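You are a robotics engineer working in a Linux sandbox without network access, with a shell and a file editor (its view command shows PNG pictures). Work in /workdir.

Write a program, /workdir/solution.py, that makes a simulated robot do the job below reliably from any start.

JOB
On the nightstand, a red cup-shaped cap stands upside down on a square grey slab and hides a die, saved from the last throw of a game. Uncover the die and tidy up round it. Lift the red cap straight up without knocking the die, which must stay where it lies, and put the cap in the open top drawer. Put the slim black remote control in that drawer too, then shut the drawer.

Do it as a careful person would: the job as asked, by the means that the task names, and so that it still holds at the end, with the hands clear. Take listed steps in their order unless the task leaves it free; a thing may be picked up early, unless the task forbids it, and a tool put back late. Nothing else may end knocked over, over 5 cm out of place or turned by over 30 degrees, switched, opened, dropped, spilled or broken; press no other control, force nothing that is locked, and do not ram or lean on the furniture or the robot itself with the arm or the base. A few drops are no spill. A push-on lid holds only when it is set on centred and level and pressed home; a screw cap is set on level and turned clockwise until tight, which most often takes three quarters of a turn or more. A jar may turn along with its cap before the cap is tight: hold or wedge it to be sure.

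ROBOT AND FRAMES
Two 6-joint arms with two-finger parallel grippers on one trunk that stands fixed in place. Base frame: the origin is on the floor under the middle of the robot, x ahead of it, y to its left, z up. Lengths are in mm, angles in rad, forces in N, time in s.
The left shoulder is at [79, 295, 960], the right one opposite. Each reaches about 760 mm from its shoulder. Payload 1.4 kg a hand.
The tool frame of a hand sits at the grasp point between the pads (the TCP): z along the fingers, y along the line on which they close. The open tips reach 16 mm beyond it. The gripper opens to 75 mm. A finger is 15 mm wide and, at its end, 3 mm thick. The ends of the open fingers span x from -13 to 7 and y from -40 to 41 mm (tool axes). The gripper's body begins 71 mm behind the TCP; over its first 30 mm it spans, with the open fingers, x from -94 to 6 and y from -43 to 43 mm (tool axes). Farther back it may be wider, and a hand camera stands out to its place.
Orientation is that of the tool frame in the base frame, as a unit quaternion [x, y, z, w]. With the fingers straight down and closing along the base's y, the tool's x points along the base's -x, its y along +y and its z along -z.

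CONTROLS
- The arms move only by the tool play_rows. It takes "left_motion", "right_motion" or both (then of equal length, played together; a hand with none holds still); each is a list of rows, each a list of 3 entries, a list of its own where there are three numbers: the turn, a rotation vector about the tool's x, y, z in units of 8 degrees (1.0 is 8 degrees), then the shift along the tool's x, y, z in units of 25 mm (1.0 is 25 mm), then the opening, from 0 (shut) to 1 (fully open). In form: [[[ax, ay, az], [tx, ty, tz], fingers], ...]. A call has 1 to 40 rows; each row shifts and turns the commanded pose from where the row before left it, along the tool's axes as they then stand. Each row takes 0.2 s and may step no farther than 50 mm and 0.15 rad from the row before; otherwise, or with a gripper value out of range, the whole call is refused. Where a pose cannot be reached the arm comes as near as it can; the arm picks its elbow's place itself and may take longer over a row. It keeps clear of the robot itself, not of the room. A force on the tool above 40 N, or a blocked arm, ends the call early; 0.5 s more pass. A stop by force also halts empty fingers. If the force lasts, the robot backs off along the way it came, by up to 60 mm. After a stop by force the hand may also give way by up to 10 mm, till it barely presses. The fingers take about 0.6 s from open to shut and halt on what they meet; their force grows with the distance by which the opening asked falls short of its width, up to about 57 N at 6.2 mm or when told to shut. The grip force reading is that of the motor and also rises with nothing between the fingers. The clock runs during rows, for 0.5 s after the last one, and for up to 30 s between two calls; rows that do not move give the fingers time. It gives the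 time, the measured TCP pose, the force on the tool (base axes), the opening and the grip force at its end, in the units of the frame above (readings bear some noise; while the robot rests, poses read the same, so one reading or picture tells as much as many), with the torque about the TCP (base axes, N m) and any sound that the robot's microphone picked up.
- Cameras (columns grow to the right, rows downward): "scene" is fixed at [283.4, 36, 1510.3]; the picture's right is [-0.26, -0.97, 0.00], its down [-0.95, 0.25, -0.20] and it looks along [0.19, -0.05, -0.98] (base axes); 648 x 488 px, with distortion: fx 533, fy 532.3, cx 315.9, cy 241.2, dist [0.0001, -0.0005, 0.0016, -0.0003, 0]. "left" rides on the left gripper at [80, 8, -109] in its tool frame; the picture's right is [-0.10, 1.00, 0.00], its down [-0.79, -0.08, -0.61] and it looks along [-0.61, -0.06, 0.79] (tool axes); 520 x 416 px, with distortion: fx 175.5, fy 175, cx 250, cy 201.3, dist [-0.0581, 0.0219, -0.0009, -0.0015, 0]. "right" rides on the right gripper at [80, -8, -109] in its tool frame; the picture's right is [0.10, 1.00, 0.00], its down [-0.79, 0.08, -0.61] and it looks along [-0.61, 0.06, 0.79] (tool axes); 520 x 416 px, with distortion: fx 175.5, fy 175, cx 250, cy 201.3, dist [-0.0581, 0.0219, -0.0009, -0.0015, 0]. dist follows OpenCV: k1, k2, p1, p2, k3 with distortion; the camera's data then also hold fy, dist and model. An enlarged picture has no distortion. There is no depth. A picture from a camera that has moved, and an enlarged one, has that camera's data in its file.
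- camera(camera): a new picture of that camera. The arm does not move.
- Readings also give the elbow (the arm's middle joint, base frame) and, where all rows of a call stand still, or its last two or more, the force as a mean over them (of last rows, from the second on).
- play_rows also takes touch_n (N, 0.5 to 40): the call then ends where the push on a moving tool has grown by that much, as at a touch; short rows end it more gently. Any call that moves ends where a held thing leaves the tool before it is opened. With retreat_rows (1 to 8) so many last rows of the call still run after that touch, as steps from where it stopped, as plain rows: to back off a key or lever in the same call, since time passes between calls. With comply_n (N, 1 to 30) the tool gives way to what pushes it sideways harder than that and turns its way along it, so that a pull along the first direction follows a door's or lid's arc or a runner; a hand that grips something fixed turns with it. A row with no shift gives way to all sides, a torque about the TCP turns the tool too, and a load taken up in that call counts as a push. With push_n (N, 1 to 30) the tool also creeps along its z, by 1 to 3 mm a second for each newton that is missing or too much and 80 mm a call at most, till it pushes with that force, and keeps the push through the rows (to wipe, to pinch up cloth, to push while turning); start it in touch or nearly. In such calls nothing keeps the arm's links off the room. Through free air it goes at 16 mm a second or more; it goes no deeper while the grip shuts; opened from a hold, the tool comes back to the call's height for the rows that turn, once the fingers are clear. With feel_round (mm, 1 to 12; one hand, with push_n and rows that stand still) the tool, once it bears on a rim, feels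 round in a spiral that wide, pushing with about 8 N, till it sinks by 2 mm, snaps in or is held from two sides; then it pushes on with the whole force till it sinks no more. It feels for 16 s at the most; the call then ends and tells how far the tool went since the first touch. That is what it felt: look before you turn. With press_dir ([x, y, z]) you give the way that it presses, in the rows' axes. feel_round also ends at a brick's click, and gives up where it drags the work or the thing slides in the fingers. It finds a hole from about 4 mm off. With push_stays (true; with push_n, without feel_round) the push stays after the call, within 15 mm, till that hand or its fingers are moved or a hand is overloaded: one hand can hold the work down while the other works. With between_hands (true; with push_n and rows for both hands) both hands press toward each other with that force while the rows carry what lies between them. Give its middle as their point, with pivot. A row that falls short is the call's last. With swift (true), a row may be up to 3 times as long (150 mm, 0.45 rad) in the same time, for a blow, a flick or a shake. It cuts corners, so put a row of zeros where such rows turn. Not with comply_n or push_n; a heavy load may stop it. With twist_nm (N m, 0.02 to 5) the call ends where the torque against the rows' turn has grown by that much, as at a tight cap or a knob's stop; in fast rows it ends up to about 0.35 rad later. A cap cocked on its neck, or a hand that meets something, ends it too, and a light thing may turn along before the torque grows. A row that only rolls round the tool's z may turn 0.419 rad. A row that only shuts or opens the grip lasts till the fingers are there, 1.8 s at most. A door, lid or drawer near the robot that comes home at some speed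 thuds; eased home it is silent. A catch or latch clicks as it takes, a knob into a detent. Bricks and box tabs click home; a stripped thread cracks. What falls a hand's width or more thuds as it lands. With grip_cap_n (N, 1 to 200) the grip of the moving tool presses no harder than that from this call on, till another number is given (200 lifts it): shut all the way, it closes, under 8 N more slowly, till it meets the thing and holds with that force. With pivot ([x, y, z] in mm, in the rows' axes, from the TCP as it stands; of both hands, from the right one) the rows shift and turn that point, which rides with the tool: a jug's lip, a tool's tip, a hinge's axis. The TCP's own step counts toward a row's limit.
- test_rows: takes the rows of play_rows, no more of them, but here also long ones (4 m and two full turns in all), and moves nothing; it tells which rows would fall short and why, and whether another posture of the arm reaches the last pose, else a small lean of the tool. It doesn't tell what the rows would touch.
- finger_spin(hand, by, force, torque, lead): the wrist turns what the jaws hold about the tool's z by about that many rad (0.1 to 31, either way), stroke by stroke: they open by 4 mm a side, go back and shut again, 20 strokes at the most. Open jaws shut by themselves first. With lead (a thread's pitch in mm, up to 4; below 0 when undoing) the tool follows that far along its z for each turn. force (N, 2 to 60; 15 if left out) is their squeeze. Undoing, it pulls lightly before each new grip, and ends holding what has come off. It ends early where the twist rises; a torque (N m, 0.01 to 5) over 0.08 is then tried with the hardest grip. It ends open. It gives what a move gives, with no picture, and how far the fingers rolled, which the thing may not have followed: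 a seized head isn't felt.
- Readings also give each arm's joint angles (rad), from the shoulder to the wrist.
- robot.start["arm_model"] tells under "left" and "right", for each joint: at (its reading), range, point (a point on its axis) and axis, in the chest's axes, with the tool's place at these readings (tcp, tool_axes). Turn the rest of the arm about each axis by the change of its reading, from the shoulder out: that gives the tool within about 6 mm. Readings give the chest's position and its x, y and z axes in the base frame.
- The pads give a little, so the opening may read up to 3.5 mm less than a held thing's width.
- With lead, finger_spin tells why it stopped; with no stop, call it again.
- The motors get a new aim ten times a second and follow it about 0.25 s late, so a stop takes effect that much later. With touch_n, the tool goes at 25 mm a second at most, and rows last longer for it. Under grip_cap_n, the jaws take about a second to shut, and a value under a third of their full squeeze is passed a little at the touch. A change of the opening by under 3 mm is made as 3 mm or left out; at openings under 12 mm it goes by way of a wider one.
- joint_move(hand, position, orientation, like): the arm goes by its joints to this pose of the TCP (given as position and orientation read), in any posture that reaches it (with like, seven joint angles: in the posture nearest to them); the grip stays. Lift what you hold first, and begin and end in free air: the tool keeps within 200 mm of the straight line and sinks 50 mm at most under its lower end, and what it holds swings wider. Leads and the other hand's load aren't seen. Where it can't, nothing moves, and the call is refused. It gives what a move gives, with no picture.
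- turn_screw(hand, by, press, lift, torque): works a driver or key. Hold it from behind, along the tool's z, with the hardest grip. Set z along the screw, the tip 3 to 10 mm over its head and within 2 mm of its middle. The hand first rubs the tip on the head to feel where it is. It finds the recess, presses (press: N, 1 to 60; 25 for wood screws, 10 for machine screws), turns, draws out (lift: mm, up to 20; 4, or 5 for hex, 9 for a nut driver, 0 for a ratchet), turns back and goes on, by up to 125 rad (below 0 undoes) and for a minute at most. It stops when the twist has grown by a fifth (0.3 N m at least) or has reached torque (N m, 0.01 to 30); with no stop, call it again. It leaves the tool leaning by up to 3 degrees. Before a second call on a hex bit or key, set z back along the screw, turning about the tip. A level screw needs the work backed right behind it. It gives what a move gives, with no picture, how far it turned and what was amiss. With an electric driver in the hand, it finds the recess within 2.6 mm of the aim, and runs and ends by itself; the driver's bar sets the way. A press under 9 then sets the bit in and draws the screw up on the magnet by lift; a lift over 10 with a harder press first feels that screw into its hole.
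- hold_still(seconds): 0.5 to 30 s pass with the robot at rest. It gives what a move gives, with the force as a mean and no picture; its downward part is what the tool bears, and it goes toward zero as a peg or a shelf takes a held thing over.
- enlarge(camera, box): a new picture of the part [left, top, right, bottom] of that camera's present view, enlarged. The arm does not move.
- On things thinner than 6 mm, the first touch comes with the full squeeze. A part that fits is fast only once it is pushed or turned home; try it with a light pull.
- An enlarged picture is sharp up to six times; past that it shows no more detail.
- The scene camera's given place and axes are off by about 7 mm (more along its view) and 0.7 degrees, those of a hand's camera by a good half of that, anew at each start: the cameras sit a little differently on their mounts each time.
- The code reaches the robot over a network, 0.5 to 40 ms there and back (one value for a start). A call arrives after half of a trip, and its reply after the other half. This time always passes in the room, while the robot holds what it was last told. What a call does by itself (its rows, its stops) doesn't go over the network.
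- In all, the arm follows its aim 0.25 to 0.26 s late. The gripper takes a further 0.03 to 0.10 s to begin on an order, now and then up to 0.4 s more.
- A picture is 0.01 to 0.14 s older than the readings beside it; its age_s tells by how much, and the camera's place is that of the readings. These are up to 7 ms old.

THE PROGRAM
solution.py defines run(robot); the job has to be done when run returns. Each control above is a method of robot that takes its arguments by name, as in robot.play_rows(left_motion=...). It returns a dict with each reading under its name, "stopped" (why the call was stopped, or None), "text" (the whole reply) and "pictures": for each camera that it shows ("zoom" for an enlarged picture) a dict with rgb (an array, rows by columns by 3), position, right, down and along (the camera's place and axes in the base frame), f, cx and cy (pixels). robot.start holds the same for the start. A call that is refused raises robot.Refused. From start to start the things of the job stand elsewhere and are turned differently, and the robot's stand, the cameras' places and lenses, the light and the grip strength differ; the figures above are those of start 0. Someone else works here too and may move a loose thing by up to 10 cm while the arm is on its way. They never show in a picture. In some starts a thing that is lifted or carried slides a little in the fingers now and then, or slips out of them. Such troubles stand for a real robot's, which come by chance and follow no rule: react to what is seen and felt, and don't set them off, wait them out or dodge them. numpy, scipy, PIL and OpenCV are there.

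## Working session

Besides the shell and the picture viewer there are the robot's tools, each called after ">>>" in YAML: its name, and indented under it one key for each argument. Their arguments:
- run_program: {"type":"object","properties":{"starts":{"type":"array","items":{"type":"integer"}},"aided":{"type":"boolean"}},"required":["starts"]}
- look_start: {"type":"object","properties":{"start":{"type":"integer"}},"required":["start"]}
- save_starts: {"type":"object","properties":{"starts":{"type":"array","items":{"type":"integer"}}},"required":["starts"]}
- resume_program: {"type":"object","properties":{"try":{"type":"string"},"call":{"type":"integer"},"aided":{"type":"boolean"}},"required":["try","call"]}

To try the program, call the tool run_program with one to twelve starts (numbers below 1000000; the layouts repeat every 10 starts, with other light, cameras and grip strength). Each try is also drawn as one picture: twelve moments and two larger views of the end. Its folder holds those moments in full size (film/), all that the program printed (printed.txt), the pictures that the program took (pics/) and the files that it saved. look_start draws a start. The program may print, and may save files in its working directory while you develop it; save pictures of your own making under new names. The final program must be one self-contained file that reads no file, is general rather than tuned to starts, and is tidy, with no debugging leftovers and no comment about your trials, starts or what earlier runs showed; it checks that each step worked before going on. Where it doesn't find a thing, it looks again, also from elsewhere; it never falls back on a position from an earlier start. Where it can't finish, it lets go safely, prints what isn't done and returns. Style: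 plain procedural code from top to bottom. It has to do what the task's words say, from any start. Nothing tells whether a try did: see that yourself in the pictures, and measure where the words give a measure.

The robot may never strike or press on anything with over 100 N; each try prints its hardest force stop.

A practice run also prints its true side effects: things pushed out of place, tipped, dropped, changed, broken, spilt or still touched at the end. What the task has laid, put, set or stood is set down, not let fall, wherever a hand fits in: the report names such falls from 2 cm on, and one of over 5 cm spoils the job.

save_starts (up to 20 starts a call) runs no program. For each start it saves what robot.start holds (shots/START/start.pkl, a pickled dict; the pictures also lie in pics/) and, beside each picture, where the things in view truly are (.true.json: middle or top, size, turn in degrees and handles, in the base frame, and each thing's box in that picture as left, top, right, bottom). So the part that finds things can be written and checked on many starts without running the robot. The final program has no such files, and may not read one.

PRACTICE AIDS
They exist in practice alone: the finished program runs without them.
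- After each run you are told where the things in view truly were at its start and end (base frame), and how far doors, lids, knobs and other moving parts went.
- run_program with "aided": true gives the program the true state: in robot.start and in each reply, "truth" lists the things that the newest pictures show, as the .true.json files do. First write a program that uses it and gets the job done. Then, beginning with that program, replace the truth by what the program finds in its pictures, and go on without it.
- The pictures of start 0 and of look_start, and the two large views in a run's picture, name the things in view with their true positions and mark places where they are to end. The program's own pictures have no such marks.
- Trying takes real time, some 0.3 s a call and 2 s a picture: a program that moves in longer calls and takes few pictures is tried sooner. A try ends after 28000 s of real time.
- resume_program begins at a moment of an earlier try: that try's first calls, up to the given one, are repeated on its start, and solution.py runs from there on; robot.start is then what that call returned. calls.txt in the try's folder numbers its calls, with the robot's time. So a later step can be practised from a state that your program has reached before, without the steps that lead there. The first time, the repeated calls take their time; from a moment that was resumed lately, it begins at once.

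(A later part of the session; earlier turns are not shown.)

```bash
cd /workdir && cat dev/p2.py dev/p3.py
```

```text
# ---------------------------------------------------------------- the arms

SIDES = {"left": 1, "right": -1}
SHOULDER = np.array([60.0, 300.0, 960.0])
UPPER_ARM, FOREARM, FOREARM_OFFSET, WRIST_LINK = 264.0, 245.0, 60.0, 74.0
WRIST_TO_TCP = np.array([44.0, 0.0, 166.3])
JOINT_LOW = np.array([-2.5, -1.536, 0.035, -1.536, -1.536, -2.059])
JOINT_HIGH = np.array([2.5, 2.059, 3.054, 1.536, 1.536, 2.059])
PARK = np.array([280.0, 320.0, 900.0])
BODY = np.array([[-160, 160, -450, 450, 775, 880], [-90, 90, -90, 90, 0, 775]], float)


def tool_axes(heading, tilt, roll=0.0):
    """Fingers down, closing across the heading, then leant so that they point along it by tilt."""
    return turn(2, heading) @ turn(1, np.pi - tilt) @ turn(0, roll)


def links(side, q):
    """Elbow, end of the forearm, wrist motor, TCP and the tool's axes at joint angles q."""
    axes = turn(2, q[..., 0])
    shoulder = SHOULDER * [1, side, 1] + 20 * axes[..., 0]
    axes = axes @ turn(1, q[..., 1])
    elbow = shoulder + UPPER_ARM * axes[..., 2]
    axes = axes @ turn(1, q[..., 2])
    forearm = elbow + axes @ [-FOREARM_OFFSET, 0, FOREARM]
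    axes = axes @ turn(1, q[..., 3])
    wrist = forearm + WRIST_LINK * axes[..., 2]
    tool = axes @ turn(0, q[..., 4]) @ turn(2, q[..., 5])
    return elbow, forearm, wrist - 75 * axes[..., 0], wrist + tool @ WRIST_TO_TCP, tool


def joint_angles(side, place, axes):
    """Joint angles for a tool pose, and by how many mm the arm could stretch farther."""
    wrist = place - axes @ WRIST_TO_TCP - SHOULDER * [1, side, 1]
    swing = np.arctan2(wrist[..., 1], wrist[..., 0])
    M = turn(2, -swing) @ axes
    pitch = np.arctan2(M[..., 0, 2], M[..., 2, 2]) % (2 * np.pi)
    out = np.hypot(wrist[..., 0], wrist[..., 1]) - 20 - WRIST_LINK * np.sin(pitch)
    up = wrist[..., 2] - WRIST_LINK * np.cos(pitch)
    span, lower = np.hypot(out, up), np.hypot(FOREARM, FOREARM_OFFSET)
    bend = np.arccos(np.clip((span ** 2 - UPPER_ARM ** 2 - lower ** 2) / (2 * UPPER_ARM * lower), -1, 1))
    lift = np.arctan2(out, up) - np.arctan2(lower * np.sin(bend), UPPER_ARM + lower * np.cos(bend))
    elbow = bend + np.arctan2(FOREARM_OFFSET, FOREARM)
    q = np.stack([swing, lift, elbow, pitch - lift - elbow, -np.arcsin(np.clip(M[..., 1, 2], -1, 1)),
                  np.arctan2(M[..., 1, 0], M[..., 1, 1])], -1)
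    return q, UPPER_ARM + lower - span


def solve(arm, place, axes):
    """Joint readings at which the tool truly has this pose, and the room (mm) left to the arm's limits."""
    q, stretch = joint_angles(arm.side, place - arm.shift, axes)
    q = q - arm.offsets
    return q, np.minimum(stretch, 150 * np.minimum(q - JOINT_LOW, JOINT_HIGH - q).min(-1))


def true_pose(arm, q):
    place, axes = links(arm.side, q + arm.offsets)[3:]
    return place + arm.shift, axes


# ---------------------------------------------------------------- room round the hand

FINGER_BALLS = np.array([[5, 1.5, 14, 2], [-4, 1.5, 11, 2], [4, 2.5, 0, 3], [-14, 2.5, 0, 3], [2, 5, -20, 5],
                         [-25, 5, -20, 5], [-3, 13, -50, 13], [-40, 13, -50, 13], [-78, 13, -64, 13]])
HAND_BALLS = np.array([[x, y, -86, 18] for x in (-78, -44, -10) for y in (-28, 28)]
                      + [[-44, 0, -120, 31], [-44, 0, -166, 35], [86, 0, -117, 22], [45, 0, -125, 12]], float)


def arm_balls(arm, q, opening):
    """Balls (centres, radii) that cover the fingers, the hand and the forearm; the fingers come first."""
    elbow, forearm, motor, place, axes = links(arm.side, q + arm.offsets)
    finger = FINGER_BALLS + [0, opening / 2, 0, 0]
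    balls = np.vstack([finger, finger * [1, -1, 1, 1], HAND_BALLS])
    centres = np.concatenate([place[..., None, :] + balls[:, :3] @ np.swapaxes(axes, -1, -2), np.stack(
        [motor, forearm, 0.7 * forearm + 0.3 * elbow, 0.4 * forearm + 0.6 * elbow], -2)], -2)
    return (centres + arm.shift).astype(np.float32), np.r_[balls[:, 3], 38, 52, 40, 40]


def box_distance(boxes, points):
    """Distance to the nearest of some boxes, each given as from and to along x, y and z."""
    squares = [sum(np.maximum(np.maximum(box[2 * k] - points[..., k], points[..., k] - box[2 * k + 1]), 0) ** 2
                   for k in range(3)) for box in np.asarray(boxes, np.float32)]
    return np.sqrt(np.min(squares, 0))


def drawer_boxes(opening):
    face = SHUT_FACE - opening
    return [[face, face + PANEL_THICK, -PANEL_HALF, PANEL_HALF, 0, PANEL_TOP],
            [face, face + FRONT_THICK, -OUTER_HALF, OUTER_HALF, 0, RIM],
            [face, SHUT_FACE, INNER_HALF, OUTER_HALF, 0, RIM], [face, SHUT_FACE, -OUTER_HALF, -INNER_HALF, 0, RIM]]


def layer_distance(layer, points):
    """Distance of points in the nightstand's frame from a layer of things that stand on it."""
    cells = np.clip(((points[..., :2] - PLAN_CORNER) / PLAN_CELL + 0.5).astype(int), 0, PLAN_SIZE - 1)
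    return np.hypot(layer.distance[cells[..., 0], cells[..., 1]], np.maximum(points[..., 2] - layer.top, 0))


def room_round(world, arm, q, opening, boxes):
    """The least gap (mm) between the arm and the robot's body, the furniture and the things that stand about.

    Above the top the fingers are placed precisely: there they may touch it, and their gaps count double.
    """
    centres, radii = arm_balls(arm, q, opening)
    parked = [130, 440, -arm.side * PARK[1] - 70, -arm.side * PARK[1] + 70, PARK[2] - 20, 1300]
    body = box_distance([*BODY, parked], centres - arm.shift.astype(np.float32)) - radii
    local = into(world.stand, centres).astype(np.float32)
    near = np.min([box_distance(boxes + SURROUNDINGS, local)]
                  + [layer_distance(layer, local) for layer in world.layers], 0) - radii
    top = box_distance([[0, TOP_DEPTH, -TOP_HALF, TOP_HALF, TOP_UNDERSIDE, TOP]], local) - radii
    precise = (np.arange(len(radii)) < 2 * len(FINGER_BALLS)) & (local[..., 2] > TOP)
    return np.minimum(body, np.where(precise, 2 * near, np.minimum(near, top))).min(-1)


def room_at(world, arm, places, axes, opening, boxes, enough=0):
    """The room that the arm's limits and the surroundings leave at each of many tool poses."""
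    q, room = solve(arm, places, axes)
    able = room > enough
    room[able] = np.minimum(room[able], room_round(world, arm, q[able], opening, boxes))
    return np.where(able, room, -99)


# ---------------------------------------------------------------- what stands about

PLAN_CORNER, PLAN_CELL, PLAN_SIZE = np.array([-400.0, -500.0]), 2.0, 500
PLAN = (PLAN_CORNER + PLAN_CELL * grid(range(PLAN_SIZE), range(PLAN_SIZE))).reshape(PLAN_SIZE, PLAN_SIZE, 2)
SURROUNDINGS = [[TOP_DEPTH, 900, -900, 900, 0, 2000],         # the wall
                [-900, 900, -900, -TOP_HALF - 70, 0, 700],    # the bed
                [330, TOP_DEPTH, -310, -55, 0, 1200]]         # the lamp


def make_layer(mask, top):
    return SimpleNamespace(mask=mask, top=top,
                           distance=PLAN_CELL * cv2.distanceTransform((~mask).astype(np.uint8), cv2.DIST_L2, 5))


def plan_view(world, view, height):
    return sample(view, view.rgb, outof(world.stand, np.dstack([PLAN, np.full(PLAN.shape[:2], height)])))


def morph(mask, operation, size):
    disc = cv2.getStructuringElement(cv2.MORPH_ELLIPSE, (size, size))
    return cv2.morphologyEx(mask.astype(np.uint8), operation, disc) > 0


def footprint(world, thing, pose, margin):
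    """The cells of the plan that a thing covers, widened by a margin."""
    rim = thing.outline[:, :2] + margin * thing.outline[:, 2:4]
    corners = into(world.stand, outof(pose, np.c_[rim, np.zeros(len(rim))]))[:, :2]
    cells = np.round((corners - PLAN_CORNER) / PLAN_CELL).astype(np.int32)[:, ::-1]
    return cv2.fillConvexPoly(np.zeros(PLAN.shape[:2], np.uint8), cv2.convexHull(cells), 1) > 0


def things_on_top(world, view):
    """Where something other than bare wood shows, at the top's height and a little above it."""
    covered = (PLAN[..., 0] > 8) & (PLAN[..., 0] < TOP_DEPTH - 8) & (np.abs(PLAN[..., 1]) < TOP_HALF - 8)
    for height in (TOP + 2, TOP + 14):
        r, g, b = cv2.split(plan_view(world, view, height))
        covered &= ~((g - b > 0.12 * r) & (r - b > 0.2 * r) & (r > 70))
    return morph(morph(covered, cv2.MORPH_OPEN, 5), cv2.MORPH_CLOSE, 5)


def things_in_drawer(world, view):
    """Where packets and where coins lie on the drawer's floor."""
    inside = ((PLAN[..., 0] > SHUT_FACE - world.opening + FRONT_THICK + 5) & (PLAN[..., 0] < 0)
              & (np.abs(PLAN[..., 1]) < INNER_HALF - 5))
    r, g, b = cv2.split(plan_view(world, view, FLOOR + 8))
    other = inside & (g - b < 0.62 * r * np.nanmedian(((g - b) / r)[inside]))
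    wrappers = morph(other & (g < 0.93 * r * np.nanmedian((g / r)[inside])), cv2.MORPH_CLOSE, 3)
    packets = (inside & np.isnan(r)).astype(np.uint8)
    for contour in cv2.findContours(wrappers.astype(np.uint8), cv2.RETR_EXTERNAL, cv2.CHAIN_APPROX_SIMPLE)[0]:
        if cv2.contourArea(cv2.convexHull(contour)) > 40:
            cv2.fillConvexPoly(packets, cv2.convexHull(contour), 1)
    return packets > 0, morph(other, cv2.MORPH_OPEN, 5)


# ---------------------------------------------------------------- planning a move

UP = np.array([0.0, 0.0, 1.0])
CARRY, HOVER = 668.0, 695.0
CAP = SimpleNamespace(
    name="cap", round=True, outline=round_outline(28.0, 50.0), feature=redness_of, height=CAP_HEIGHT,
    body=grid([0], [0], [0]), radius=CAP_RADIUS, width=2 * CAP_RADIUS, opening=74.0, squeeze=12,
    grips=grid([0], np.radians([-10, 0, 10, 17, 24, 31, 38, 44])),
    stances=grid(np.radians(np.arange(0, 360, 10)), [0]))
REMOTE = SimpleNamespace(
    name="remote", round=False, outline=box_outline(139.0, 33.0, 13.0, 12, 5), feature=greyness_of,
    height=REMOTE_HEIGHT, body=grid([-56, -28, 0, 28, 56], [0], [0]), radius=19.0, width=REMOTE_WIDTH,
    opening=45.0, squeeze=40, grips=grid([-25, 0, 25, 45, 56], np.radians([-10, 0, 10, 20, 29, 37, 44])),
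    stances=grid([0, np.pi], np.radians([0, -9, 9])))


def grasp_pose(thing, pose, grip, stance):
    """The tool's place and axes on a thing.

    A grip is (distance behind the thing's middle, tilt) and lasts while the thing is held; a stance is
    (heading relative to the thing, roll) and may be chosen anew where the thing is set down.
    """
    heading, tilt, roll = pose[..., 3] + stance[..., 0], grip[1], stance[..., 1]
    axes = tool_axes(heading, tilt, roll)
    tips_down = 0.5 + 8 * np.cos(tilt) + max(7 * np.sin(tilt), -3 * np.sin(tilt)) + 17 * np.abs(np.sin(roll))
    pads = np.stack(np.broadcast_arrays(pose[..., 0] - grip[0] * np.cos(heading),
                                        pose[..., 1] - grip[0] * np.sin(heading),
                                        pose[..., 2] + (28 if thing.round else tips_down)), -1)
    return pads - axes @ ([-3, 0, 2] if thing.round else [0, 0, 8]), axes


def risk(room):
    return np.where(room > -3, np.exp(-np.maximum(room, -3) / 9), np.inf)


def walls(world):
    """The open drawer and the nightstand's carcass."""
    return drawer_boxes(world.opening) + [[0, TOP_DEPTH, -TOP_HALF, TOP_HALF, 0, TOP_UNDERSIDE]]


def free_spots(world, thing, in_drawer):
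    """Poses at which the thing could lie, and the risk of putting it there."""
    yaws = [0] if thing.round else np.radians(np.arange(0, 180, 15))
    if in_drawer:
        spots = grid(np.arange(SHUT_FACE - world.opening + 50, -20, 8), np.arange(-180, 181, 8), [FLOOR], yaws)
    else:
        spots = grid(np.arange(45, 300, 25), np.arange(-200, 201, 25), [TOP], yaws)
    body = outof(spots[:, None], thing.body)
    room = np.min([layer_distance(layer, body) for layer in world.layers], 0)
    if in_drawer:
        room = np.minimum(room, box_distance(walls(world), body))
        coins = np.clip(thing.radius + 8 - layer_distance(world.coins, body), 0, 15).mean(1) / 15
    else:
        room = np.minimum(room, np.minimum(body[..., 0], TOP_HALF - np.abs(body[..., 1]))) - 10
        coins = 0
    cost = risk(room.min(1) - thing.radius) + 0.6 * coins
    return np.c_[outof(world.stand, spots[:, :3]), spots[:, 3] + world.stand[3]][cost < 1.2], cost[cost < 1.2]


def grasp_risks(world, thing, arm, grip, spots):
    """For each spot, the risk of taking the thing or leaving it there with this grip, and the best stance."""
    places, axes = grasp_pose(thing, spots[:, None], grip, thing.stances)
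    rise = np.broadcast_to(np.where(spots[:, 2] < TOP, CARRY, HOVER)[:, None] - spots[:, 2:3], places.shape[:2])
    room = room_at(world, arm, places, axes, thing.opening, walls(world))
    for part in (1, 0.6):
        able = room > -3
        above = places[able] + part * rise[able][:, None] * UP
        room[able] = np.minimum(room[able], room_at(world, arm, above, axes[able], thing.opening, walls(world)))
    cost = risk(room) + 1.5 * np.abs(thing.stances[:, 1]) + 0.02 * solve(arm, places, axes)[0][..., 5] ** 2
    return cost.min(1) + 0.1 * (grip[0] / 50) ** 4 + 0.05 * grip[1] ** 2, cost.argmin(1)


def plan_routes(world, thing, pose):
    """The least risk of bringing a thing to each free spot of the drawer, by way of the top if need be.

    Each spot also gets the first move of its route: which hand, which grip, and where to.
    """
    (rests, rest_risk), (goals, goal_risk) = free_spots(world, thing, False), free_spots(world, thing, True)
    spots = np.vstack([pose, rests, goals])
    holds = list(itertools.product(world.arms, thing.grips))
    risks, stances = map(np.array, zip(*(grasp_risks(world, thing, arm, grip, spots) for arm, grip in holds)))
    lying = np.r_[np.inf, rest_risk + 0.25, goal_risk]
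    total = (risks[:, :1] + risks).min(0) + lying
    first = np.c_[(risks[:, :1] + risks).argmin(0), np.arange(len(spots))]
    for _ in range(2):
        taken = (risks + total)[:, :1 + len(rests)]
        again = taken.min(1, keepdims=True) + risks + lying
        better = again.min(0) < total
        first[better] = first[taken.argmin(1)[again.argmin(0)]][better]
        total = np.minimum(total, again.min(0))
    moves = [SimpleNamespace(arm=holds[hold][0], grip=holds[hold][1], goal=spots[to],
                             take=thing.stances[stances[hold, 0]], leave=thing.stances[stances[hold, to]])
             for hold, to in first[1 + len(rests):]]
    return goals, total[1 + len(rests):], moves


def plan_move(world, thing, pose, later):
    """The next move of a thing; a round one leaves room for what is to follow it into the drawer."""
    goals, total, moves = plan_routes(world, thing, pose)
    if later is not None and len(goals):
        spots, risks = later
        body = outof(spots[:, None], REMOTE.body)
        gaps = np.array([np.linalg.norm(body - goal[:3], axis=-1).min(1) for goal in goals])
        total = total + np.minimum(risk(gaps - thing.radius - REMOTE.radius - 6) + risks, 9).min(1, initial=9)
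    if not np.isfinite(total).any():
        raise Unfinished(f"no hand can bring the {thing.name} into the drawer")
    m = moves[total.argmin()]; dbg("plan", thing.name, "risk", total.min(), m.arm.name, "d", m.grip[0], "tilt", np.degrees(m.grip[1]), "final", into(world.stand, goals[total.argmin()][:3]))  # dbg
    for p, st in ((pose, m.take), (m.goal, m.leave)): q, rm = solve(m.arm, *grasp_pose(thing, p, m.grip, st)); dbg("   uvz", into(world.stand, p[:3]), "head", np.degrees(p[3] + st[0]) % 360, "roll", np.degrees(st[1]), "reach", rm, "room", room_round(world, m.arm, q, thing.opening, walls(world)))  # dbg
    return moves[total.argmin()]


class Unfinished(Exception):
    """A step of the job can't be done."""


# ---------------------------------------------------------------- planning a push on the drawer

STRADDLE_WIDE, STRADDLE_NARROW, STAND_OFF = 75.0, 44.0, 30.0


def strokes(world):
    """Ways to push the drawer: the tool's place when it is shut, its axes, and the grip's opening.

    Either the fingers straddle the front panel from above and the outer one pushes, or they are shut
    and their tips push on the panel's face.
    """
    yaw = world.stand[3]
    across, side, tilt = grid(np.arange(-160, 161, 40), [-1, 1], np.radians([-15, 0, 15, 30])).T
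    axes = tool_axes(yaw + side * np.pi / 2, tilt)
    tips = np.c_[np.full(len(side), SHUT_FACE + STRADDLE_NARROW / 2), across, np.full(len(side), PANEL_TOP - 30)]
    yield outof(world.stand, tips) - axes @ [2, 0, 16], axes, STRADDLE_NARROW
    across, height, heading, tilt, spin = grid(
        [-190, -140, -95, 95, 140, 190], [445, 475, 505, 535], np.radians(np.arange(-45, 46, 15)),
        np.radians([25, 35, 45, 55, 65]), np.radians([-90, -45, 0, 45, 90])).T
    axes = tool_axes(yaw + heading, tilt) @ turn(2, spin)
    tips = np.c_[np.full(len(spin), SHUT_FACE - 4), across, height]
    yield outof(world.stand, tips) - axes @ [2, 0, 16], axes, 0.0


def plan_stroke(world):
    """The stroke that brings the drawer farthest in with room to spare, and the opening it ends at."""
    inward = turn(2, world.stand[3])[:, 0]
    stops = np.linspace(world.opening, 0, 2 + int(world.opening // 15))
    face = SHUT_FACE - world.opening
    front = drawer_boxes(world.opening - 3) + [[face - 32, face, -60, 60, 470, 500]]
    choices = []
    for arm, (places, axes, opening) in itertools.product(world.arms, strokes(world)):
        def room_with(move, width=opening, boxes=[]):
            return room_at(world, arm, places + move, axes, width, boxes)

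        touching = -world.opening * inward
        entry = touching - (0 if opening else STAND_OFF) * inward
        rise = (PANEL_TOP + 50 - places[:, 2:]) * UP
        room = np.min([room_with(entry + part * rise, opening and STRADDLE_WIDE) for part in (0, 0.5, 1)], 0)
        room[np.min([room_with(touching, boxes=front), room_with(entry + 0.3 * rise, boxes=front)], 0) < 0] = -99
        places, axes, room, rise = places[room > 8], axes[room > 8], room[room > 8], rise[room > 8]
        lean = np.abs(axes[:, :, 2] @ np.cross(UP, inward)) + np.abs(into(world.stand, places)[:, 1]) / 1000
        for stop in stops[1:]:
            room = np.minimum(room, room_with(-stop * inward))
            back = -(stop + (0 if opening else STAND_OFF + 10)) * inward
            cost = risk(np.minimum(room, room_with(back + rise)) - 8) + 0.2 * lean + (stop > 0) * (0.5 + stop / 100)
            if np.isfinite(cost).any():
                k = cost.argmin()
                choices.append(SimpleNamespace(cost=cost[k], arm=arm, place=places[k], axes=axes[k], rise=rise[k],
                                               opening=opening, stop=stop, inward=inward, room=room[k]))
    if not choices:
        raise Unfinished("no hand can push the drawer farther in")
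    return min(choices, key=lambda stroke: stroke.cost)
```

```bash
cd /workdir && cat dev/p4.py
```

```text
# ---------------------------------------------------------------- moving an arm

FRICTION = np.array([3, 13, 5, 3, 3, 3]) * 1e-3
NEAR_ENOUGH = np.array([1, 1.5, 2, 3, 4, 6]) * 1e-3
FULL_OPENING = 75.0


def tool_reading(arm, reply):
    return (np.array(reply[arm.name + "_position"], float),
            Rotation.from_quat(reply[arm.name + "_orientation"]).as_matrix())


def take_readings(arm, reply):
    a = np.delete(reply[arm.name + "_joint angles"], 2)
    arm.q = np.array([-arm.side * a[0], a[1], a[2], a[3], -arm.side * (a[4] - np.pi / 2), -arm.side * a[5]])
    arm.width = reply[arm.name + "_grip_width"]
    arm.force = np.array(reply[arm.name + "_wrist_force"])


def make_arm(robot, name):
    """An arm's state: what it reads and was last told, and what is known of its errors."""
    arm = SimpleNamespace(name=name, side=SIDES[name], offsets=np.zeros(6), shift=np.zeros(3), sightings=[],
                          opening=FULL_OPENING, mount_score=0.0, parked=False)
    take_readings(arm, robot.start)
    arm.aim = arm.q
    view, (place, axes) = make_view(robot.start["pictures"][name]), tool_reading(arm, robot.start)
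    arm.stated_mount = arm.mount = (view.place - place) @ axes
    arm.mount_axes = axes.T @ view.axes
    return arm


def play(world, arm, path, **options):
    """Lead an arm through a list of joint angles, one row each; False if it was cut short."""
    arm.parked = False
    path = np.clip(path, np.maximum(JOINT_LOW + 0.01, [-9, -9, 0.3, -9, -9, -9]), JOINT_HIGH - 0.01)
    for first in range(0, len(path), 40):
        part = np.vstack([arm.aim, path[first:first + 40]])
        places, axes = links(arm.side, part)[3:]
        turns = np.degrees(Rotation.from_matrix(np.swapaxes(axes[:-1], 1, 2) @ axes[1:]).as_rotvec()) / 8
        shifts = np.einsum("nji,nj->ni", axes[:-1], np.diff(places, axis=0)) / 25
        rows = [[a, b, float(arm.opening / FULL_OPENING)] for a, b in zip(turns.tolist(), shifts.tolist())]
        reply = world.robot.play_rows(**{arm.name + "_motion": rows}, **options)
        take_readings(arm, reply)
        if reply["stopped"] or "out of reach" in reply["text"]:
            dbg("CUT", reply["t"], reply["stopped"], reply["text"][-300:].replace("\n", " "))  # dbg
            arm.aim = arm.q
            return False
        arm.aim = part[-1]
    return True


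def between(arm, start, end, step):
    """Joint angles from start to end, at most about step mm of the tool's way apart."""
    way = np.linalg.norm(np.diff(links(arm.side, np.linspace(start, end, 9))[3], axis=0), axis=1).sum()
    count = int(max(way / step, np.abs(end - start).sum() / 0.09)) + 1
    return np.linspace(start, end, count + 1)[1:]


def travel(world, arm, place, axes, step=22):
    """Go by the joints to a pose in free air, round by a higher or farther one if the direct way is tight."""
    goal = solve(arm, place, axes)[0]
    middle, middle_axes = true_pose(arm, (arm.aim + goal) / 2)
    detours = [solve(arm, middle + offset, middle_axes) for offset in grid([0, 50, 100], [0], [0, 50, 100])[1:]]
    paths = [between(arm, arm.aim, goal, step)] + [
        np.vstack([between(arm, arm.aim, via, step), between(arm, via, goal, step)])
        for via, room in detours if room > 0]
    low = min(place[2], true_pose(arm, arm.aim)[0][2]) - 5
    rooms = [min(room_round(world, arm, path, arm.opening, walls(world)).min(),
                 20 + true_pose(arm, path)[0][:, 2].min() - low, 20) for path in paths]
    dbg("travel", arm.name, "path", int(np.argmax(rooms)), "room", max(rooms))  # dbg
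    return play(world, arm, np.vstack([paths[int(np.argmax(rooms))], goal]))


def creep(world, arm, place, axes, step=5):
    """One move toward a pose. Each joint is first led through its friction, and keeps the lead it needed."""
    error = solve(arm, place, axes)[0] - arm.q
    moving, way, lead = np.abs(error) > NEAR_ENOUGH, np.sign(error), arm.aim - arm.q
    start = arm.q + np.where(moving, way * np.maximum(way * lead, FRICTION), lead)
    return play(world, arm, np.vstack([start, between(arm, start, start + moving * error, step)]))


def glide(world, arm, place, axes, stride=45, step=12):
    """Go to a pose along a straight line, with a correction after every stride."""
    start = true_pose(arm, arm.q)[0]
    count = int(np.linalg.norm(place - start) / stride) + 1
    return all(creep(world, arm, stop, axes, step) for stop in np.linspace(start, place, count + 1)[1:])


def settle(world, arm, place, axes, within=1.5):
    for _ in range(4):
        if np.linalg.norm(true_pose(arm, arm.q)[0] - place) < within or not creep(world, arm, place, axes):
            break
    dbg("settle", true_pose(arm, arm.q)[0] - place, "lead", (arm.aim - arm.q) * 1e3)  # dbg
    return np.linalg.norm(true_pose(arm, arm.q)[0] - place)


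def set_fingers(world, arm, opening, **options):
    arm.opening = opening
    play(world, arm, [arm.aim] * 6, **options)


def rise_to(world, arm, height):
    place, axes = true_pose(arm, arm.q)
    if place[2] < height - 5:
        glide(world, arm, np.r_[place[:2], height], axes, stride=70, step=20)


def park(world, arm):
    """Put a hand where it is clear of the furniture and out of the scene camera's way."""
    if arm.parked:
        return
    place, axes = PARK * [1, arm.side, 1], tool_axes(0.0, 0.0)
    if arm.sightings:
        travel(world, arm, *true_pose(arm, joint_angles(arm.side, place, axes)[0]), step=35)
    take_readings(arm, world.robot.joint_move(hand=arm.name, position=place.tolist(),
                                              orientation=Rotation.from_matrix(axes).as_quat().tolist()))
    arm.aim, arm.parked = joint_angles(arm.side, place, axes)[0], True


# ---------------------------------------------------------------- looking

FINGER_EDGES = [(12, 2.5, -5), (8, 3.0, -10), (4, 3.7, -12), (0, 4.4, -16.7), (-5, 5.3, -20), (-10, 6.2, -23.5),
                (-15, 7.4, -26.4), (-20, 9.4, -29.8), (-25, 11.5, -33)]


def find_mount(world, arm):
    """Correct the hand camera's place on the hand by where it sees the open fingers."""
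    view = make_view(world.robot.enlarge(camera=arm.name, box=[165, 140, 340, 280])["pictures"]["zoom"])
    view = altered(view, place=arm.stated_mount, axes=arm.mount_axes)
    half = arm.width / 2
    outline = np.array([row for s in (1, -1) for z, thick, back in FINGER_EDGES
                        for row in ([7, s * (half + thick), 0, s, z, z, 1], [back, s * half, 0, -s, z, z, 1])])
    darkness = -2 * np.log(cv2.GaussianBlur(view.rgb[..., 0], (0, 0), 1.0) + 15)
    best = np.zeros(4)
    for step, reach in ((2, 2.5), (0.6, 1.2), (0.2, 0.6)):
        tries = best + step * grid(range(-5, 6), range(-5, 6), range(-5, 6), [0])
        scores = contrast(view, darkness, outline, tries, reach) - 1e-4 * (tries ** 2).sum(1)
        best = tries[scores.argmax()]
    dbg("mount", arm.name, best[:3], scores.max())  # dbg
    if scores.max() > max(arm.mount_score, 0.3):
        arm.mount, arm.mount_score = arm.stated_mount - best[:3], scores.max()


def learn_errors(arm):
    """Fit joint offsets and a shift to the hand's sightings; the newest counts most."""
    readings, places, axes = map(np.array, zip(*arm.sightings[-8:]))
    axes = axes @ arm.mount_axes.T
    places = places - axes @ arm.mount
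    weights = np.r_[np.full(len(readings) - 1, 0.25), 1][:, None]

    def misses(x):
        place, tool = links(arm.side, readings + x[3:])[3:]
        twist = Rotation.from_matrix(tool @ np.swapaxes(axes, 1, 2)).as_rotvec()
        return np.r_[(weights * np.c_[(place + x[:3] - places) / 0.7, twist / 0.005]).ravel(),
                     x / [12, 12, 12, 0.015, 0.015, 0.02, 0.05, 0.05, 0.05]]

    before = true_pose(arm, arm.q)  # dbg
    x = least_squares(misses, np.r_[arm.shift, arm.offsets], x_scale=[1] * 3 + [0.003] * 6).x
    arm.shift, arm.offsets = x[:3], x[3:]
    dbg("look", arm.name, locate.info[:2], "surprise", places[-1] - before[0], np.degrees(Rotation.from_matrix(axes[-1] @ before[1].T).as_rotvec()), "shift", arm.shift, "offs", np.degrees(arm.offsets))  # dbg


def hand_view(world, arm, match=True):
    """A picture from a hand; where it shows enough of the top, it also tells where the hand truly is."""
    place, axes = true_pose(arm, arm.q)
    view = altered(make_view(world.robot.camera(camera=arm.name)["pictures"][arm.name]),
                   place=place + axes @ arm.mount, axes=axes @ arm.mount_axes)
    if not match:
        return view
    located = locate(world, view, (16, 6, 3) if arm.sightings else (45, 20, 8, 3))
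    if located is None or arm.sightings and np.linalg.norm(located.place - view.place) > 25:
        dbg("look", arm.name, "no match", getattr(locate, "info", None))  # dbg
        return view
    arm.sightings.append((arm.q, located.place, located.axes))
    learn_errors(arm)
    return located


def scene_view(world, corners):
    """The scene camera's enlarged picture of the space between some corners of the nightstand's frame."""
    pixels = project(world.scene, outof(world.stand, corners))
    size = np.array(world.scene.rgb.shape[1::-1])
    low, high = np.clip(pixels.min(0) - 5, 0, size), np.clip(pixels.max(0) + 5, 0, size)
    return make_view(world.robot.enlarge(camera="scene", box=[int(x) for x in (*low, *high)])["pictures"]["zoom"])


def view_of_top(world):
    return scene_view(world, grid([0, 400], [-TOP_HALF, TOP_HALF], [TOP]))


def view_of_drawer(world):
    return scene_view(world, grid([-300, 0], [-OUTER_HALF, OUTER_HALF], [FLOOR, PANEL_TOP]))


def lookout(world, arm, target):
    """Bring a hand to where its camera sees a place of the nightstand's frame, and take a picture."""
    spots = outof(world.stand, grid(np.arange(-250, 301, 25), np.arange(-250, 251, 25), [765]))
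    heading = np.arctan2(spots[:, 1] - arm.side * SHOULDER[1], spots[:, 0] - SHOULDER[0])
    axes = tool_axes(heading, np.radians(15))
    seen = spots + 40 * turn(2, heading)[:, :, 0]
    cost = np.linalg.norm(into(world.stand, seen)[:, :2] - target, axis=1)
    best = np.where(room_at(world, arm, spots, axes, FULL_OPENING, walls(world)) > 30, cost, np.inf).argmin()
    arm.opening = FULL_OPENING
    travel(world, arm, spots[best], axes[best], step=35)
    if arm.mount_score < 0.7:
        find_mount(world, arm)
    return hand_view(world, arm)


def find_on(world, view, thing, height, near=None):
    """The pose of a thing that lies at this height, on the top or in the drawer; None if it isn't seen."""
    yaws = [0] if thing.round else np.radians(np.arange(0, 180, 10))
    depths = np.arange(0, 450, 10) if height >= TOP else np.arange(SHUT_FACE - world.opening + FRONT_THICK, 10, 10)
    half = TOP_HALF if height >= TOP else INNER_HALF
    seeds = grid(depths, np.arange(-half, half, 10), [height], yaws)
    seeds[:, :3] = outof(world.stand, seeds[:, :3])
    if near is not None:
        seeds = seeds[np.linalg.norm(seeds[:, :2] - near[:2], axis=1) < 25]
    pose, score = fit_outline(view, thing.feature(view.rgb), thing.outline, seeds, 10, 0 if thing.round else 0.17)
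    dbg("find", thing.name, into(world.stand, pose[:3]), "yaw", np.degrees(pose[3]) % 180, "score", score)  # dbg
    return pose if score > 0.5 else None


def find_slab(world, view):
    seeds = grid(np.arange(40, 450, 10), np.arange(-220, 221, 10), [TOP], np.radians(np.arange(0, 90, 10)))
    seeds[:, :3] = outof(world.stand, seeds[:, :3])
    pose, score = fit_outline(view, greyness_of(view.rgb), SLAB.outline, seeds, 10, 0.17)
    dbg("slab", into(world.stand, pose[:3]), score)  # dbg
    return pose if score > 0.45 else None


def on_slab(world, pose):
    return world.slab is not None and np.abs(into(world.slab, pose[:3])[:2]).max() < 45


def find_thing(world, top_view, drawer_view, thing):
    pose = find_on(world, top_view, thing, TOP)
    if pose is None:
        return find_on(world, drawer_view, thing, FLOOR)
    if thing.round and on_slab(world, pose):
        return find_on(world, top_view, thing, TOP + SLAB_HEIGHT)
    return pose


def search(world, thing):
    """Look for a thing again with each hand, and with the scene camera while that hand is elsewhere."""
    for target, arm in itertools.product(([200, 80], [-110, 0], [200, -100]), world.arms):
        view = lookout(world, arm, target)
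        pose = find_thing(world, view, view, thing)
        if pose is None:
            pose = find_thing(world, view_of_top(world), view_of_drawer(world), thing)
        park(world, arm)
        if pose is not None:
            return pose
    raise Unfinished(f"the {thing.name} is nowhere to be seen")


def survey(world):
    """With the hands parked, note the drawer's opening and what stands on the top and lies in the drawer."""
    for arm in world.arms:
        park(world, arm)
    top_view, drawer_view = view_of_top(world), view_of_drawer(world)
    world.opening = find_opening(drawer_view, world.stand) or world.opening
    world.grain, world.seen = grain_of(top_view, top_points(world.stand, TOP))
    world.clutter = things_on_top(world, top_view)
    world.packets, coins = things_in_drawer(world, drawer_view)
    world.coins = make_layer(coins, FLOOR)
    slab = find_slab(world, top_view)
    world.slab = world.slab if slab is None else slab
    dbg("survey opening", world.opening)  # dbg
    return top_view, drawer_view


def set_layers(world, thing, poses):
    """What a hand has to keep clear of while it moves this thing."""
    cap, others = poses["cap"], world.clutter & ~footprint(world, thing, poses[thing.name], 30 if thing.round else 8)
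    packets = world.packets & ~footprint(world, thing, poses[thing.name], 25)
    world.layers = [make_layer(others, TOP + 20), make_layer(packets, FLOOR + 18)]
    if not thing.round:
        world.layers.append(make_layer(footprint(world, CAP, cap, 0), cap[2] + CAP_HEIGHT))
    if world.slab is not None and not on_slab(world, cap):
        world.layers.append(make_layer(footprint(world, SLAB, world.slab, -15), TOP + SLAB_HEIGHT + 22))


# ---------------------------------------------------------------- the steps of the job

SLAB = SimpleNamespace(outline=box_outline(89.0, 89.0, 17.0, 8, 8))


def find_again(world, view, thing, pose):
    """A thing's pose as a hand sees it, with its heading kept; None if it is no longer there."""
    seen = find_on(world, view, thing, pose[2], near=pose)
    if seen is None:
        return None
    seen[3] = pose[3] + (0 if thing.round else (seen[3] - pose[3] + np.pi / 2) % np.pi - np.pi / 2)
    dbg("   moved by", seen[:2] - pose[:2], np.degrees(seen[3] - pose[3]))  # dbg
    return seen if np.linalg.norm(seen[:2] - pose[:2]) < 18 and abs(seen[3] - pose[3]) < 0.15 else None


def holds(arm, thing):
    return thing.width - 9 < arm.width < thing.width + 6


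def pick_up(world, thing, pose, move):
    """Take a thing and lift it straight up; False if it has moved or isn't held."""
    arm = move.arm
    place, axes = grasp_pose(thing, pose, move.grip, move.take)
    room = room_round(world, arm, solve(arm, place, axes)[0], thing.opening, walls(world))
    arm.opening = min(thing.opening + np.clip(room - 12, 0, 14), FULL_OPENING)
    if not travel(world, arm, place + (HOVER - pose[2]) * UP, axes):
        return False
    for rise in (48 if thing.round else 32, 0):
        pose = find_again(world, hand_view(world, arm), thing, pose)
        if pose is None:
            return False
        place, axes = grasp_pose(thing, pose, move.grip, move.take)
        if not glide(world, arm, place + (rise or 4) * UP, axes, stride=25, step=8):
            return False
    if thing.round:
        # Arriving from below leaves every joint ready to go on upward, so that the lift starts straight.
        creep(world, arm, place - 4 * UP, axes)
    if settle(world, arm, place, axes) > 6:
        return False
    view = hand_view(world, arm, match=False); find_again(world, view, thing, pose)  # dbg
    set_fingers(world, arm, 0.0, grip_cap_n=thing.squeeze)
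    dbg("gripped", arm.width, true_pose(arm, arm.q)[0] - place)  # dbg
    if not holds(arm, thing):
        return False
    start = true_pose(arm, arm.q)[0]
    for rise in (3, 6, 10, 15, 22, 30, 40) if thing.round else (5, 15, 30):
        if not creep(world, arm, start + rise * UP, axes) or not holds(arm, thing):
            return False
        dbg("   lift", true_pose(arm, arm.q)[0] - start, arm.width)  # dbg
    return glide(world, arm, start + (CARRY - pose[2]) * UP, axes) and holds(arm, thing)


def lower_to_rest(world, arm, place, axes):
    """Lower a held thing till it is borne; how far above its expected place it then is, None if it got lost."""
    held_back = 0.0
    for _ in range(25):
        height = true_pose(arm, arm.q)[0][2]
        if not creep(world, arm, np.r_[place[:2], height - 4], axes):
            return None
        above = true_pose(arm, arm.q)[0][2] - place[2]
        sunk = height - place[2] - above
        held_back = held_back + 4 - sunk if sunk < 2 else 0.0
        dbg("   lower", true_pose(arm, arm.q)[0] - place, "held", held_back, "F", arm.force)  # dbg
        if held_back > (7 if above < 6 else 20):
            break
    return above


def put_down(world, thing, move):
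    """Carry a held thing to its spot and set it down; False if it got lost on the way."""
    arm = move.arm
    place, axes = grasp_pose(thing, move.goal, move.grip, move.leave)
    above = place + (CARRY - move.goal[2]) * UP
    if not travel(world, arm, above, axes, step=18) or not holds(arm, thing):
        return False
    hand_view(world, arm)
    settle(world, arm, above, axes, within=3)
    if not glide(world, arm, place + 14 * UP, axes) or not holds(arm, thing):
        return False
    return lower_to_rest(world, arm, place, axes) is not None


def let_go(world, arm, thing):
    """Open the fingers just enough, and draw the hand straight up."""
    if arm.opening < thing.opening:
        set_fingers(world, arm, thing.opening - 3, grip_cap_n=200)
    place, axes = true_pose(arm, arm.q)
    for rise in (6, 16, 32):
        creep(world, arm, place + rise * UP, axes)
    rise_to(world, arm, HOVER + (25 if place[2] > TOP else -15))


def stow(world, thing, poses):
    """Bring a thing into the drawer, move by move, with a fresh look before each move and after the last."""
    for _ in range(10):
        views = survey(world)
        for each in (CAP, REMOTE) if thing.round else (REMOTE,):
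            pose = find_thing(world, *views, each)
            poses[each.name] = search(world, each) if pose is None else pose
        pose, later = poses[thing.name], None
        if pose[2] < TOP:
            return
        if thing.round:
            set_layers(world, REMOTE, {**poses, "cap": pose * [1, 1, 0, 0]})
            later = plan_routes(world, REMOTE, poses["remote"])[:2]
        set_layers(world, thing, poses)
        move = plan_move(world, thing, pose, later)
        if pick_up(world, thing, pose, move):
            put_down(world, thing, move)
        let_go(world, move.arm, thing)
    raise Unfinished(f"the {thing.name} could not be brought into the drawer")


def push_drawer(world, stroke):
    """Make one stroke. The last one ends with a firm, slow push against the drawer's stop."""
    arm, axes, inward = stroke.arm, stroke.axes, stroke.inward
    entry = stroke.place - (world.opening + (0 if stroke.opening else STAND_OFF)) * inward
    arm.opening = STRADDLE_WIDE if stroke.opening else 0.0
    travel(world, arm, entry + stroke.rise, axes, step=30)
    hand_view(world, arm)
    if glide(world, arm, entry, axes):
        if stroke.opening:
            set_fingers(world, arm, stroke.opening)
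        stalls = 0
        for _ in range(80):
            left = (stroke.place - true_pose(arm, arm.q)[0]) @ inward
            pushing = -arm.force @ inward
            dbg("   push left", left, "off", into(world.stand, true_pose(arm, arm.q)[0])[1:] - into(world.stand, stroke.place)[1:], "F", pushing, arm.force)  # dbg
            if stroke.stop and left < stroke.stop + 3 or stalls >= 2 and pushing > 30 or stalls >= 14:
                break
            stride = np.clip(left - stroke.stop - 12, 8, 12 if stalls else 25)
            if not creep(world, arm, stroke.place - (left - stride) * inward, axes, step=6):
                break
            gained = left - (stroke.place - true_pose(arm, arm.q)[0]) @ inward
            stalls = stalls + 1 if gained < 0.3 * stride else 0
        world.opening = min(world.opening, max(left, 0.0))
        slack = solve(arm, stroke.place - (left + (0 if stroke.opening else 10)) * inward, axes)[0]
        play(world, arm, between(arm, arm.aim, slack, 8))
        if not stroke.opening:
            glide(world, arm, stroke.place - (left + STAND_OFF + 10) * inward, axes)
    rise_to(world, arm, (stroke.place + stroke.rise)[2])
    park(world, arm)


def shut_drawer(world):
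    world.layers = [make_layer(world.clutter, TOP + 40)]
    for _ in range(5):
        stroke = plan_stroke(world)
        dbg("stroke", stroke.arm.name, stroke.opening, "from", world.opening, "to", stroke.stop, "uvz", into(world.stand, stroke.place), "z", turn(2, -world.stand[3]) @ stroke.axes[:, 2] * 10, "room", stroke.room)  # dbg
        push_drawer(world, stroke)
        seen = find_opening(view_of_drawer(world), world.stand)
        dbg("opening felt", world.opening, "seen", seen)  # dbg
        if seen is not None and seen > 70:
            world.opening = seen
        elif world.opening < 12:
            return
    raise Unfinished("the drawer is not shut")


def get_bearings(world):
    """Find the nightstand, then let each hand find out where it truly is."""
    for arm in world.arms:
        park(world, arm)
    world.scene = make_view(world.robot.camera(camera="scene")["pictures"]["scene"])
    world.stand, score = find_nightstand(world.scene)
    world.opening = find_opening(world.scene, world.stand)
    dbg("stand", world.stand[:2], np.degrees(world.stand[3]), score, "opening", world.opening)  # dbg
    if score < 0.2 or world.opening is None:
        raise Unfinished("the nightstand with its open drawer was not found")
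    survey(world)
    for arm in world.arms:
        for target in ([150, 0], [120, 120], [100, -100]):
            lookout(world, arm, target)
            if arm.sightings:
                break
        park(world, arm)


def run(robot):
    world = SimpleNamespace(robot=robot, arms=[make_arm(robot, name) for name in SIDES], layers=[], slab=None)
    poses = {}
    try:
        get_bearings(world)
        stow(world, CAP, poses)
        stow(world, REMOTE, poses)
        shut_drawer(world)
    except (Unfinished, robot.Refused) as trouble:
        print("Not done:", trouble)
    finally:  # dbg
        open("dbg.txt", "w").write("\n".join(LOG) + "\n")  # dbg
```

```bash
cd /workdir && cat runs/007_start6/dbg.txt | cut -c1-220; ls runs/007_start6 runs/007_start6/pics | head -100
```

```text
stand [488.2, -55.3] 45.12 0.63 opening 266.00
slab [139.8, 176.9, 600.0] 0.78
survey opening 266.00
travel left path 0 room 20
mount left [5.2, 3.0, -5.2] 0.79
look left (224, 252) surprise [-11.9, -11.1, 1.6] [-1.9, -2.8, 1.1] shift [-22.3, -1.1, -2.5] offs [-0.3, -0.3, -0.1, -2.9, 0.1, -1.6]
travel left path 0 room 20
travel right path 0 room 20
mount right [-0.4, -2.6, 0.4] 0.76
look right (147, 156) surprise [-10.2, -17.1, -4.6] [-1.7, 2.5, -0.5] shift [-0.7, -7.7, -0.3] offs [-0.3, 0.2, 0.4, 2.3, 0.2, 0.1]
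travel right path 0 room 20
slab [139.6, 177.0, 600.0] 0.78
survey opening 266.00
find cap [140.7, 176.3, 600.0] yaw 0.00 score 0.96
find cap [139.9, 176.8, 618.0] yaw 0.00 score 0.95
find remote [237.0, 131.3, 600.0] yaw 125.81 score 0.90
plan cap risk 0.81 left d 0.00 tilt 44.00 final [-146.0, 28.0, 437.0]
   uvz [139.9, 176.8, 618.0] head 330.00 roll 0.00 reach 127.33 room 62.69
   uvz [-146.0, 28.0, 437.0] head 275.12 roll 0.00 reach 17.58 room 18.35
travel left path 0 room 20
look left (97, 120) surprise [-0.3, -1.7, 2.5] [0.3, -0.5, 0.1] shift [-23.3, -5.2, 0.6] offs [-0.1, -0.1, 0.1, -3.5, -0.0, -1.2]
find cap [140.3, 175.7, 618.0] yaw 0.00 score 0.93
   moved by [1.1, -0.5] 0.00
look left (62, 78) surprise [0.1, -0.2, -0.1] [0.0, -0.2, 0.0] shift [-23.7, -5.4, -0.1] offs [-0.1, -0.2, 0.1, -3.5, -0.0, -1.1]
find cap [140.6, 174.8, 618.0] yaw 0.00 score 0.90
   moved by [0.8, -0.5] 0.00
settle [-0.5, -0.8, 0.1] lead [-1.4, -11.7, -4.8, -0.9, -2.7, 2.3]
find cap [140.7, 172.1, 618.0] yaw 0.00 score 0.44
gripped 54.10 [0.2, -0.9, 0.8]
   lift [-1.6, 1.4, 1.3] 54.10
   lift [-0.6, -0.2, 5.8] 54.10
   lift [1.2, -0.6, 10.2] 54.10
   lift [-0.8, -0.7, 14.8] 54.10
   lift [0.1, 1.5, 22.8] 54.10
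   lift [0.3, -0.1, 30.5] 54.10
   lift [-0.1, 0.0, 39.8] 54.10
travel left path 0 room 20
look left no match (62, 78, array([ 5.53005175e-03, -2.89925007e-01, -5.06149069e-01,  1.09518076e-04,
       -3.72433129e-03,  5.22941607e-04]))
settle [-0.5, 1.0, -1.9] lead [-5.0, 8.7, 0.5, -6.9, 1.6, -2.0]
   lower [2.1, -0.3, 9.7] held 0.00 F [-3.4, 3.8, 5.2]
   lower [-2.8, 0.4, 4.9] held 0.00 F [-2.4, 3.3, 5.4]
   lower [2.4, -0.7, 1.6] held 0.00 F [-6.8, 5.0, 7.7]
   lower [1.5, -3.3, 1.9] held 4.31 F [-0.9, 1.5, 4.0]
   lower [1.6, -4.0, 0.5] held 6.85 F [-6.0, 7.0, 11.3]
   lower [2.8, -2.6, 0.7] held 11.07 F [-0.5, 0.4, 6.2]
travel left path 0 room 20
slab [139.8, 176.9, 600.0] 0.79
survey opening 266.00
find cap [26.3, -21.2, 600.0] yaw 0.00 score 0.11
find cap [-148.0, 27.9, 437.0] yaw 0.00 score 0.81
find remote [236.9, 131.4, 600.0] yaw 125.73 score 0.90
slab [139.5, 176.9, 600.0] 0.78
survey opening 266.00
find remote [236.9, 131.3, 600.0] yaw 125.83 score 0.90
plan remote risk 0.58 left d 25.00 tilt 37.00 final [-66.0, -4.0, 437.0]
   uvz [236.9, 131.3, 600.0] head 305.83 roll 0.00 reach 80.59 room 46.60
   uvz [-66.0, -4.0, 437.0] head 315.12 roll 0.00 reach 14.26 room 12.04
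travel left path 0 room 20
look left (163, 187) surprise [-2.2, -0.4, 0.0] [-0.3, -0.1, 0.3] shift [-25.7, -8.2, -0.5] offs [0.3, -0.2, 0.1, -3.4, 0.3, -1.0]
find remote [236.6, 131.0, 600.0] yaw 125.66 score 0.89
   moved by [0.0, -0.5] -0.17
look left (74, 84) surprise [-0.7, 0.5, 0.3] [0.0, -0.1, -0.0] shift [-26.0, -7.9, 1.2] offs [0.3, 0.0, -0.0, -3.5, 0.3, -0.9]
find remote [236.5, 131.6, 600.0] yaw 125.72 score 0.89
   moved by [-0.5, 0.3] 0.06
settle [0.7, -0.4, 0.1] lead [-3.5, 13.0, -4.0, -5.0, 3.4, -1.5]
find remote [236.9, 131.0, 600.0] yaw 125.46 score 0.70
   moved by [0.7, -0.1] -0.27
gripped 33.00 [2.0, -0.4, 0.6]
   lift [-2.9, -1.0, 1.1] 33.00
   lift [-2.9, 1.8, 13.9] 33.00
   lift [-0.7, 0.7, 28.9] 33.00
travel left path 0 room 20
look left (66, 70) surprise [1.6, 0.7, -2.0] [0.4, 0.1, -0.1] shift [-23.7, -8.6, 0.7] offs [0.4, 0.1, 0.0, -3.2, 0.3, -0.7]
settle [0.5, -0.3, 1.1] lead [-3.5, 10.6, 3.5, -19.3, -7.3, -5.4]
   lower [4.0, -2.7, 15.7] held 3.98 F [-5.6, 4.3, 5.9]
   lower [2.8, -4.5, 14.8] held 7.01 F [-2.8, 2.9, 6.4]
   lower [2.9, -3.0, 14.1] held 10.38 F [0.5, -0.7, 2.2]
   lower [5.1, -3.7, 15.0] held 15.28 F [1.5, -1.3, 1.6]
   lower [2.5, -4.2, 13.7] held 17.96 F [-2.9, 2.4, 7.8]
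   lower [4.1, -4.2, 14.6] held 22.81 F [-3.5, 3.7, 9.0]
travel left path 0 room 20
slab [139.6, 177.0, 600.0] 0.79
survey opening 266.00
find remote [229.8, -57.3, 600.0] yaw 138.38 score 0.43
find remote [-65.7, -9.8, 437.0] yaw 133.82 score 0.50
stroke right 0.00 from 266.00 to 0.00 uvz [4.9, -97.0, 514.2] z [8.2, -0.0, -5.7] room 24.66
travel right path 0 room 20
look right no match (66, 70, array([ 1.90849673,  0.61035533, -1.24096637,  0.00655863,  0.00197325,
       -0.00198047]))
   push left 297.15 off [-1.1, -1.1] F -0.15 [-1.2, 1.4, 4.7]
   push left 272.67 off [4.6, -0.3] F 1.42 [-0.1, -1.9, 1.4]
   push left 253.67 off [3.1, -2.4] F 4.24 [-2.9, -3.1, 4.0]
   push left 232.07 off [3.6, -3.2] F 6.08 [-3.8, -4.8, 3.0]
   push left 206.78 off [3.6, -3.4] F 5.80 [-4.2, -4.0, 4.6]
   push left 185.32 off [3.1, -2.6] F 4.88 [-3.9, -3.0, 2.0]
   push left 162.58 off [2.3, -3.7] F 5.16 [-4.1, -3.2, 4.8]
   push left 140.73 off [2.7, -3.1] F 5.94 [-3.8, -4.6, -0.4]
   push left 120.03 off [2.9, -4.8] F 5.94 [-3.5, -4.9, 5.5]
   push left 99.71 off [3.7, -7.4] F 5.87 [-3.5, -4.8, 6.6]
   push left 80.19 off [3.4, -6.5] F 7.14 [-5.5, -4.6, 3.8]
   push left 62.22 off [3.9, -8.5] F 5.65 [-4.8, -3.2, 7.3]
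   push left 44.77 off [5.2, -9.9] F 7.14 [-5.3, -4.8, 5.4]
   push left 28.42 off [5.8, -10.7] F 5.02 [-3.7, -3.4, 3.9]
   push left 20.33 off [6.4, -10.9] F 6.72 [-4.8, -4.7, 3.5]
   push left 20.85 off [3.9, -9.9] F 4.24 [-4.9, -1.1, -0.5]
   push left 19.88 off [3.9, -7.7] F 0.50 [0.2, -0.9, -5.8]
   push left 19.67 off [3.8, -7.0] F 5.58 [-5.7, -2.2, -0.2]
   push left 18.62 off [5.0, -8.6] F 5.58 [-4.7, -3.2, 5.3]
   push left 17.27 off [3.6, -7.6] F 8.34 [-7.8, -4.0, 5.1]
   push left 15.07 off [3.6, -6.8] F 5.37 [-5.2, -2.4, -1.2]
   push left -5.91 off [-4.7, 11.0] F 2.90 [-1.8, -2.3, -2.9]
   push left -5.78 off [-6.3, -0.1] F 10.53 [-8.4, -6.5, 8.9]
   push left -6.13 off [-4.4, -6.4] F 7.65 [-2.2, -8.6, 3.4]
   push left -7.66 off [-2.8, -8.1] F 5.46 [0.4, -8.1, -1.3]
   push left -8.02 off [-1.8, -8.0] F 12.31 [-6.7, -10.7, 4.7]
   push left -7.82 off [0.9, -10.1] F 15.06 [-9.4, -11.9, 8.9]
   push left -8.39 off [6.1, -10.1] F 5.81 [0.0, -8.2, -2.6]
   push left -5.78 off [5.3, -7.5] F 2.90 [-3.4, -0.7, -1.6]
   push left -6.49 off [4.6, -6.8] F 3.82 [-2.4, -3.0, -3.9]
   push left -6.91 off [5.5, -7.1] F 3.40 [-1.0, -3.8, -3.5]
   push left -6.98 off [4.9, -6.9] F 13.99 [-12.7, -7.1, 5.4]
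   push left -7.05 off [3.8, -6.7] F 21.76 [-21.3, -9.5, 13.6]
   push left -7.66 off [4.5, -6.6] F 19.01 [-15.9, -11.0, 9.2]
   push left -7.67 off [4.3, -6.6] F 22.47 [-20.2, -11.6, 12.1]
   push left -7.82 off [4.2, -6.6] F 17.32 [-12.9, -11.6, 5.4]
travel right path 0 room 20
opening felt 0.00 seen 39.00
runs/007_start6:
calls.txt
dbg.txt
film
film.png
pics
printed.txt
solution.py

runs/007_start6/pics:
000_left.json
000_left.png
000_right.json
000_right.png
000_scene.json
000_scene.png
003_scene.json
003_scene.png
004_zoom.json
004_zoom.png
005_zoom.json
005_zoom.png
008_zoom.json
008_zoom.png
009_left.json
009_left.png
015_zoom.json
015_zoom.png
016_right.json
016_right.png
020_zoom.json
020_zoom.png
021_zoom.json
021_zoom.png
024_left.json
024_left.png
027_left.json
027_left.png
034_left.json
034_left.png
048_left.json
048_left.png
076_zoom.json
076_zoom.png
077_zoom.json
077_zoom.png
078_zoom.json
078_zoom.png
079_zoom.json
079_zoom.png
083_left.json
083_left.png
087_left.json
087_left.png
092_left.json
092_left.png
101_left.json
101_left.png
126_zoom.json
126_zoom.png
127_zoom.json
127_zoom.png
131_right.json
131_right.png
183_zoom.json
183_zoom.png
```

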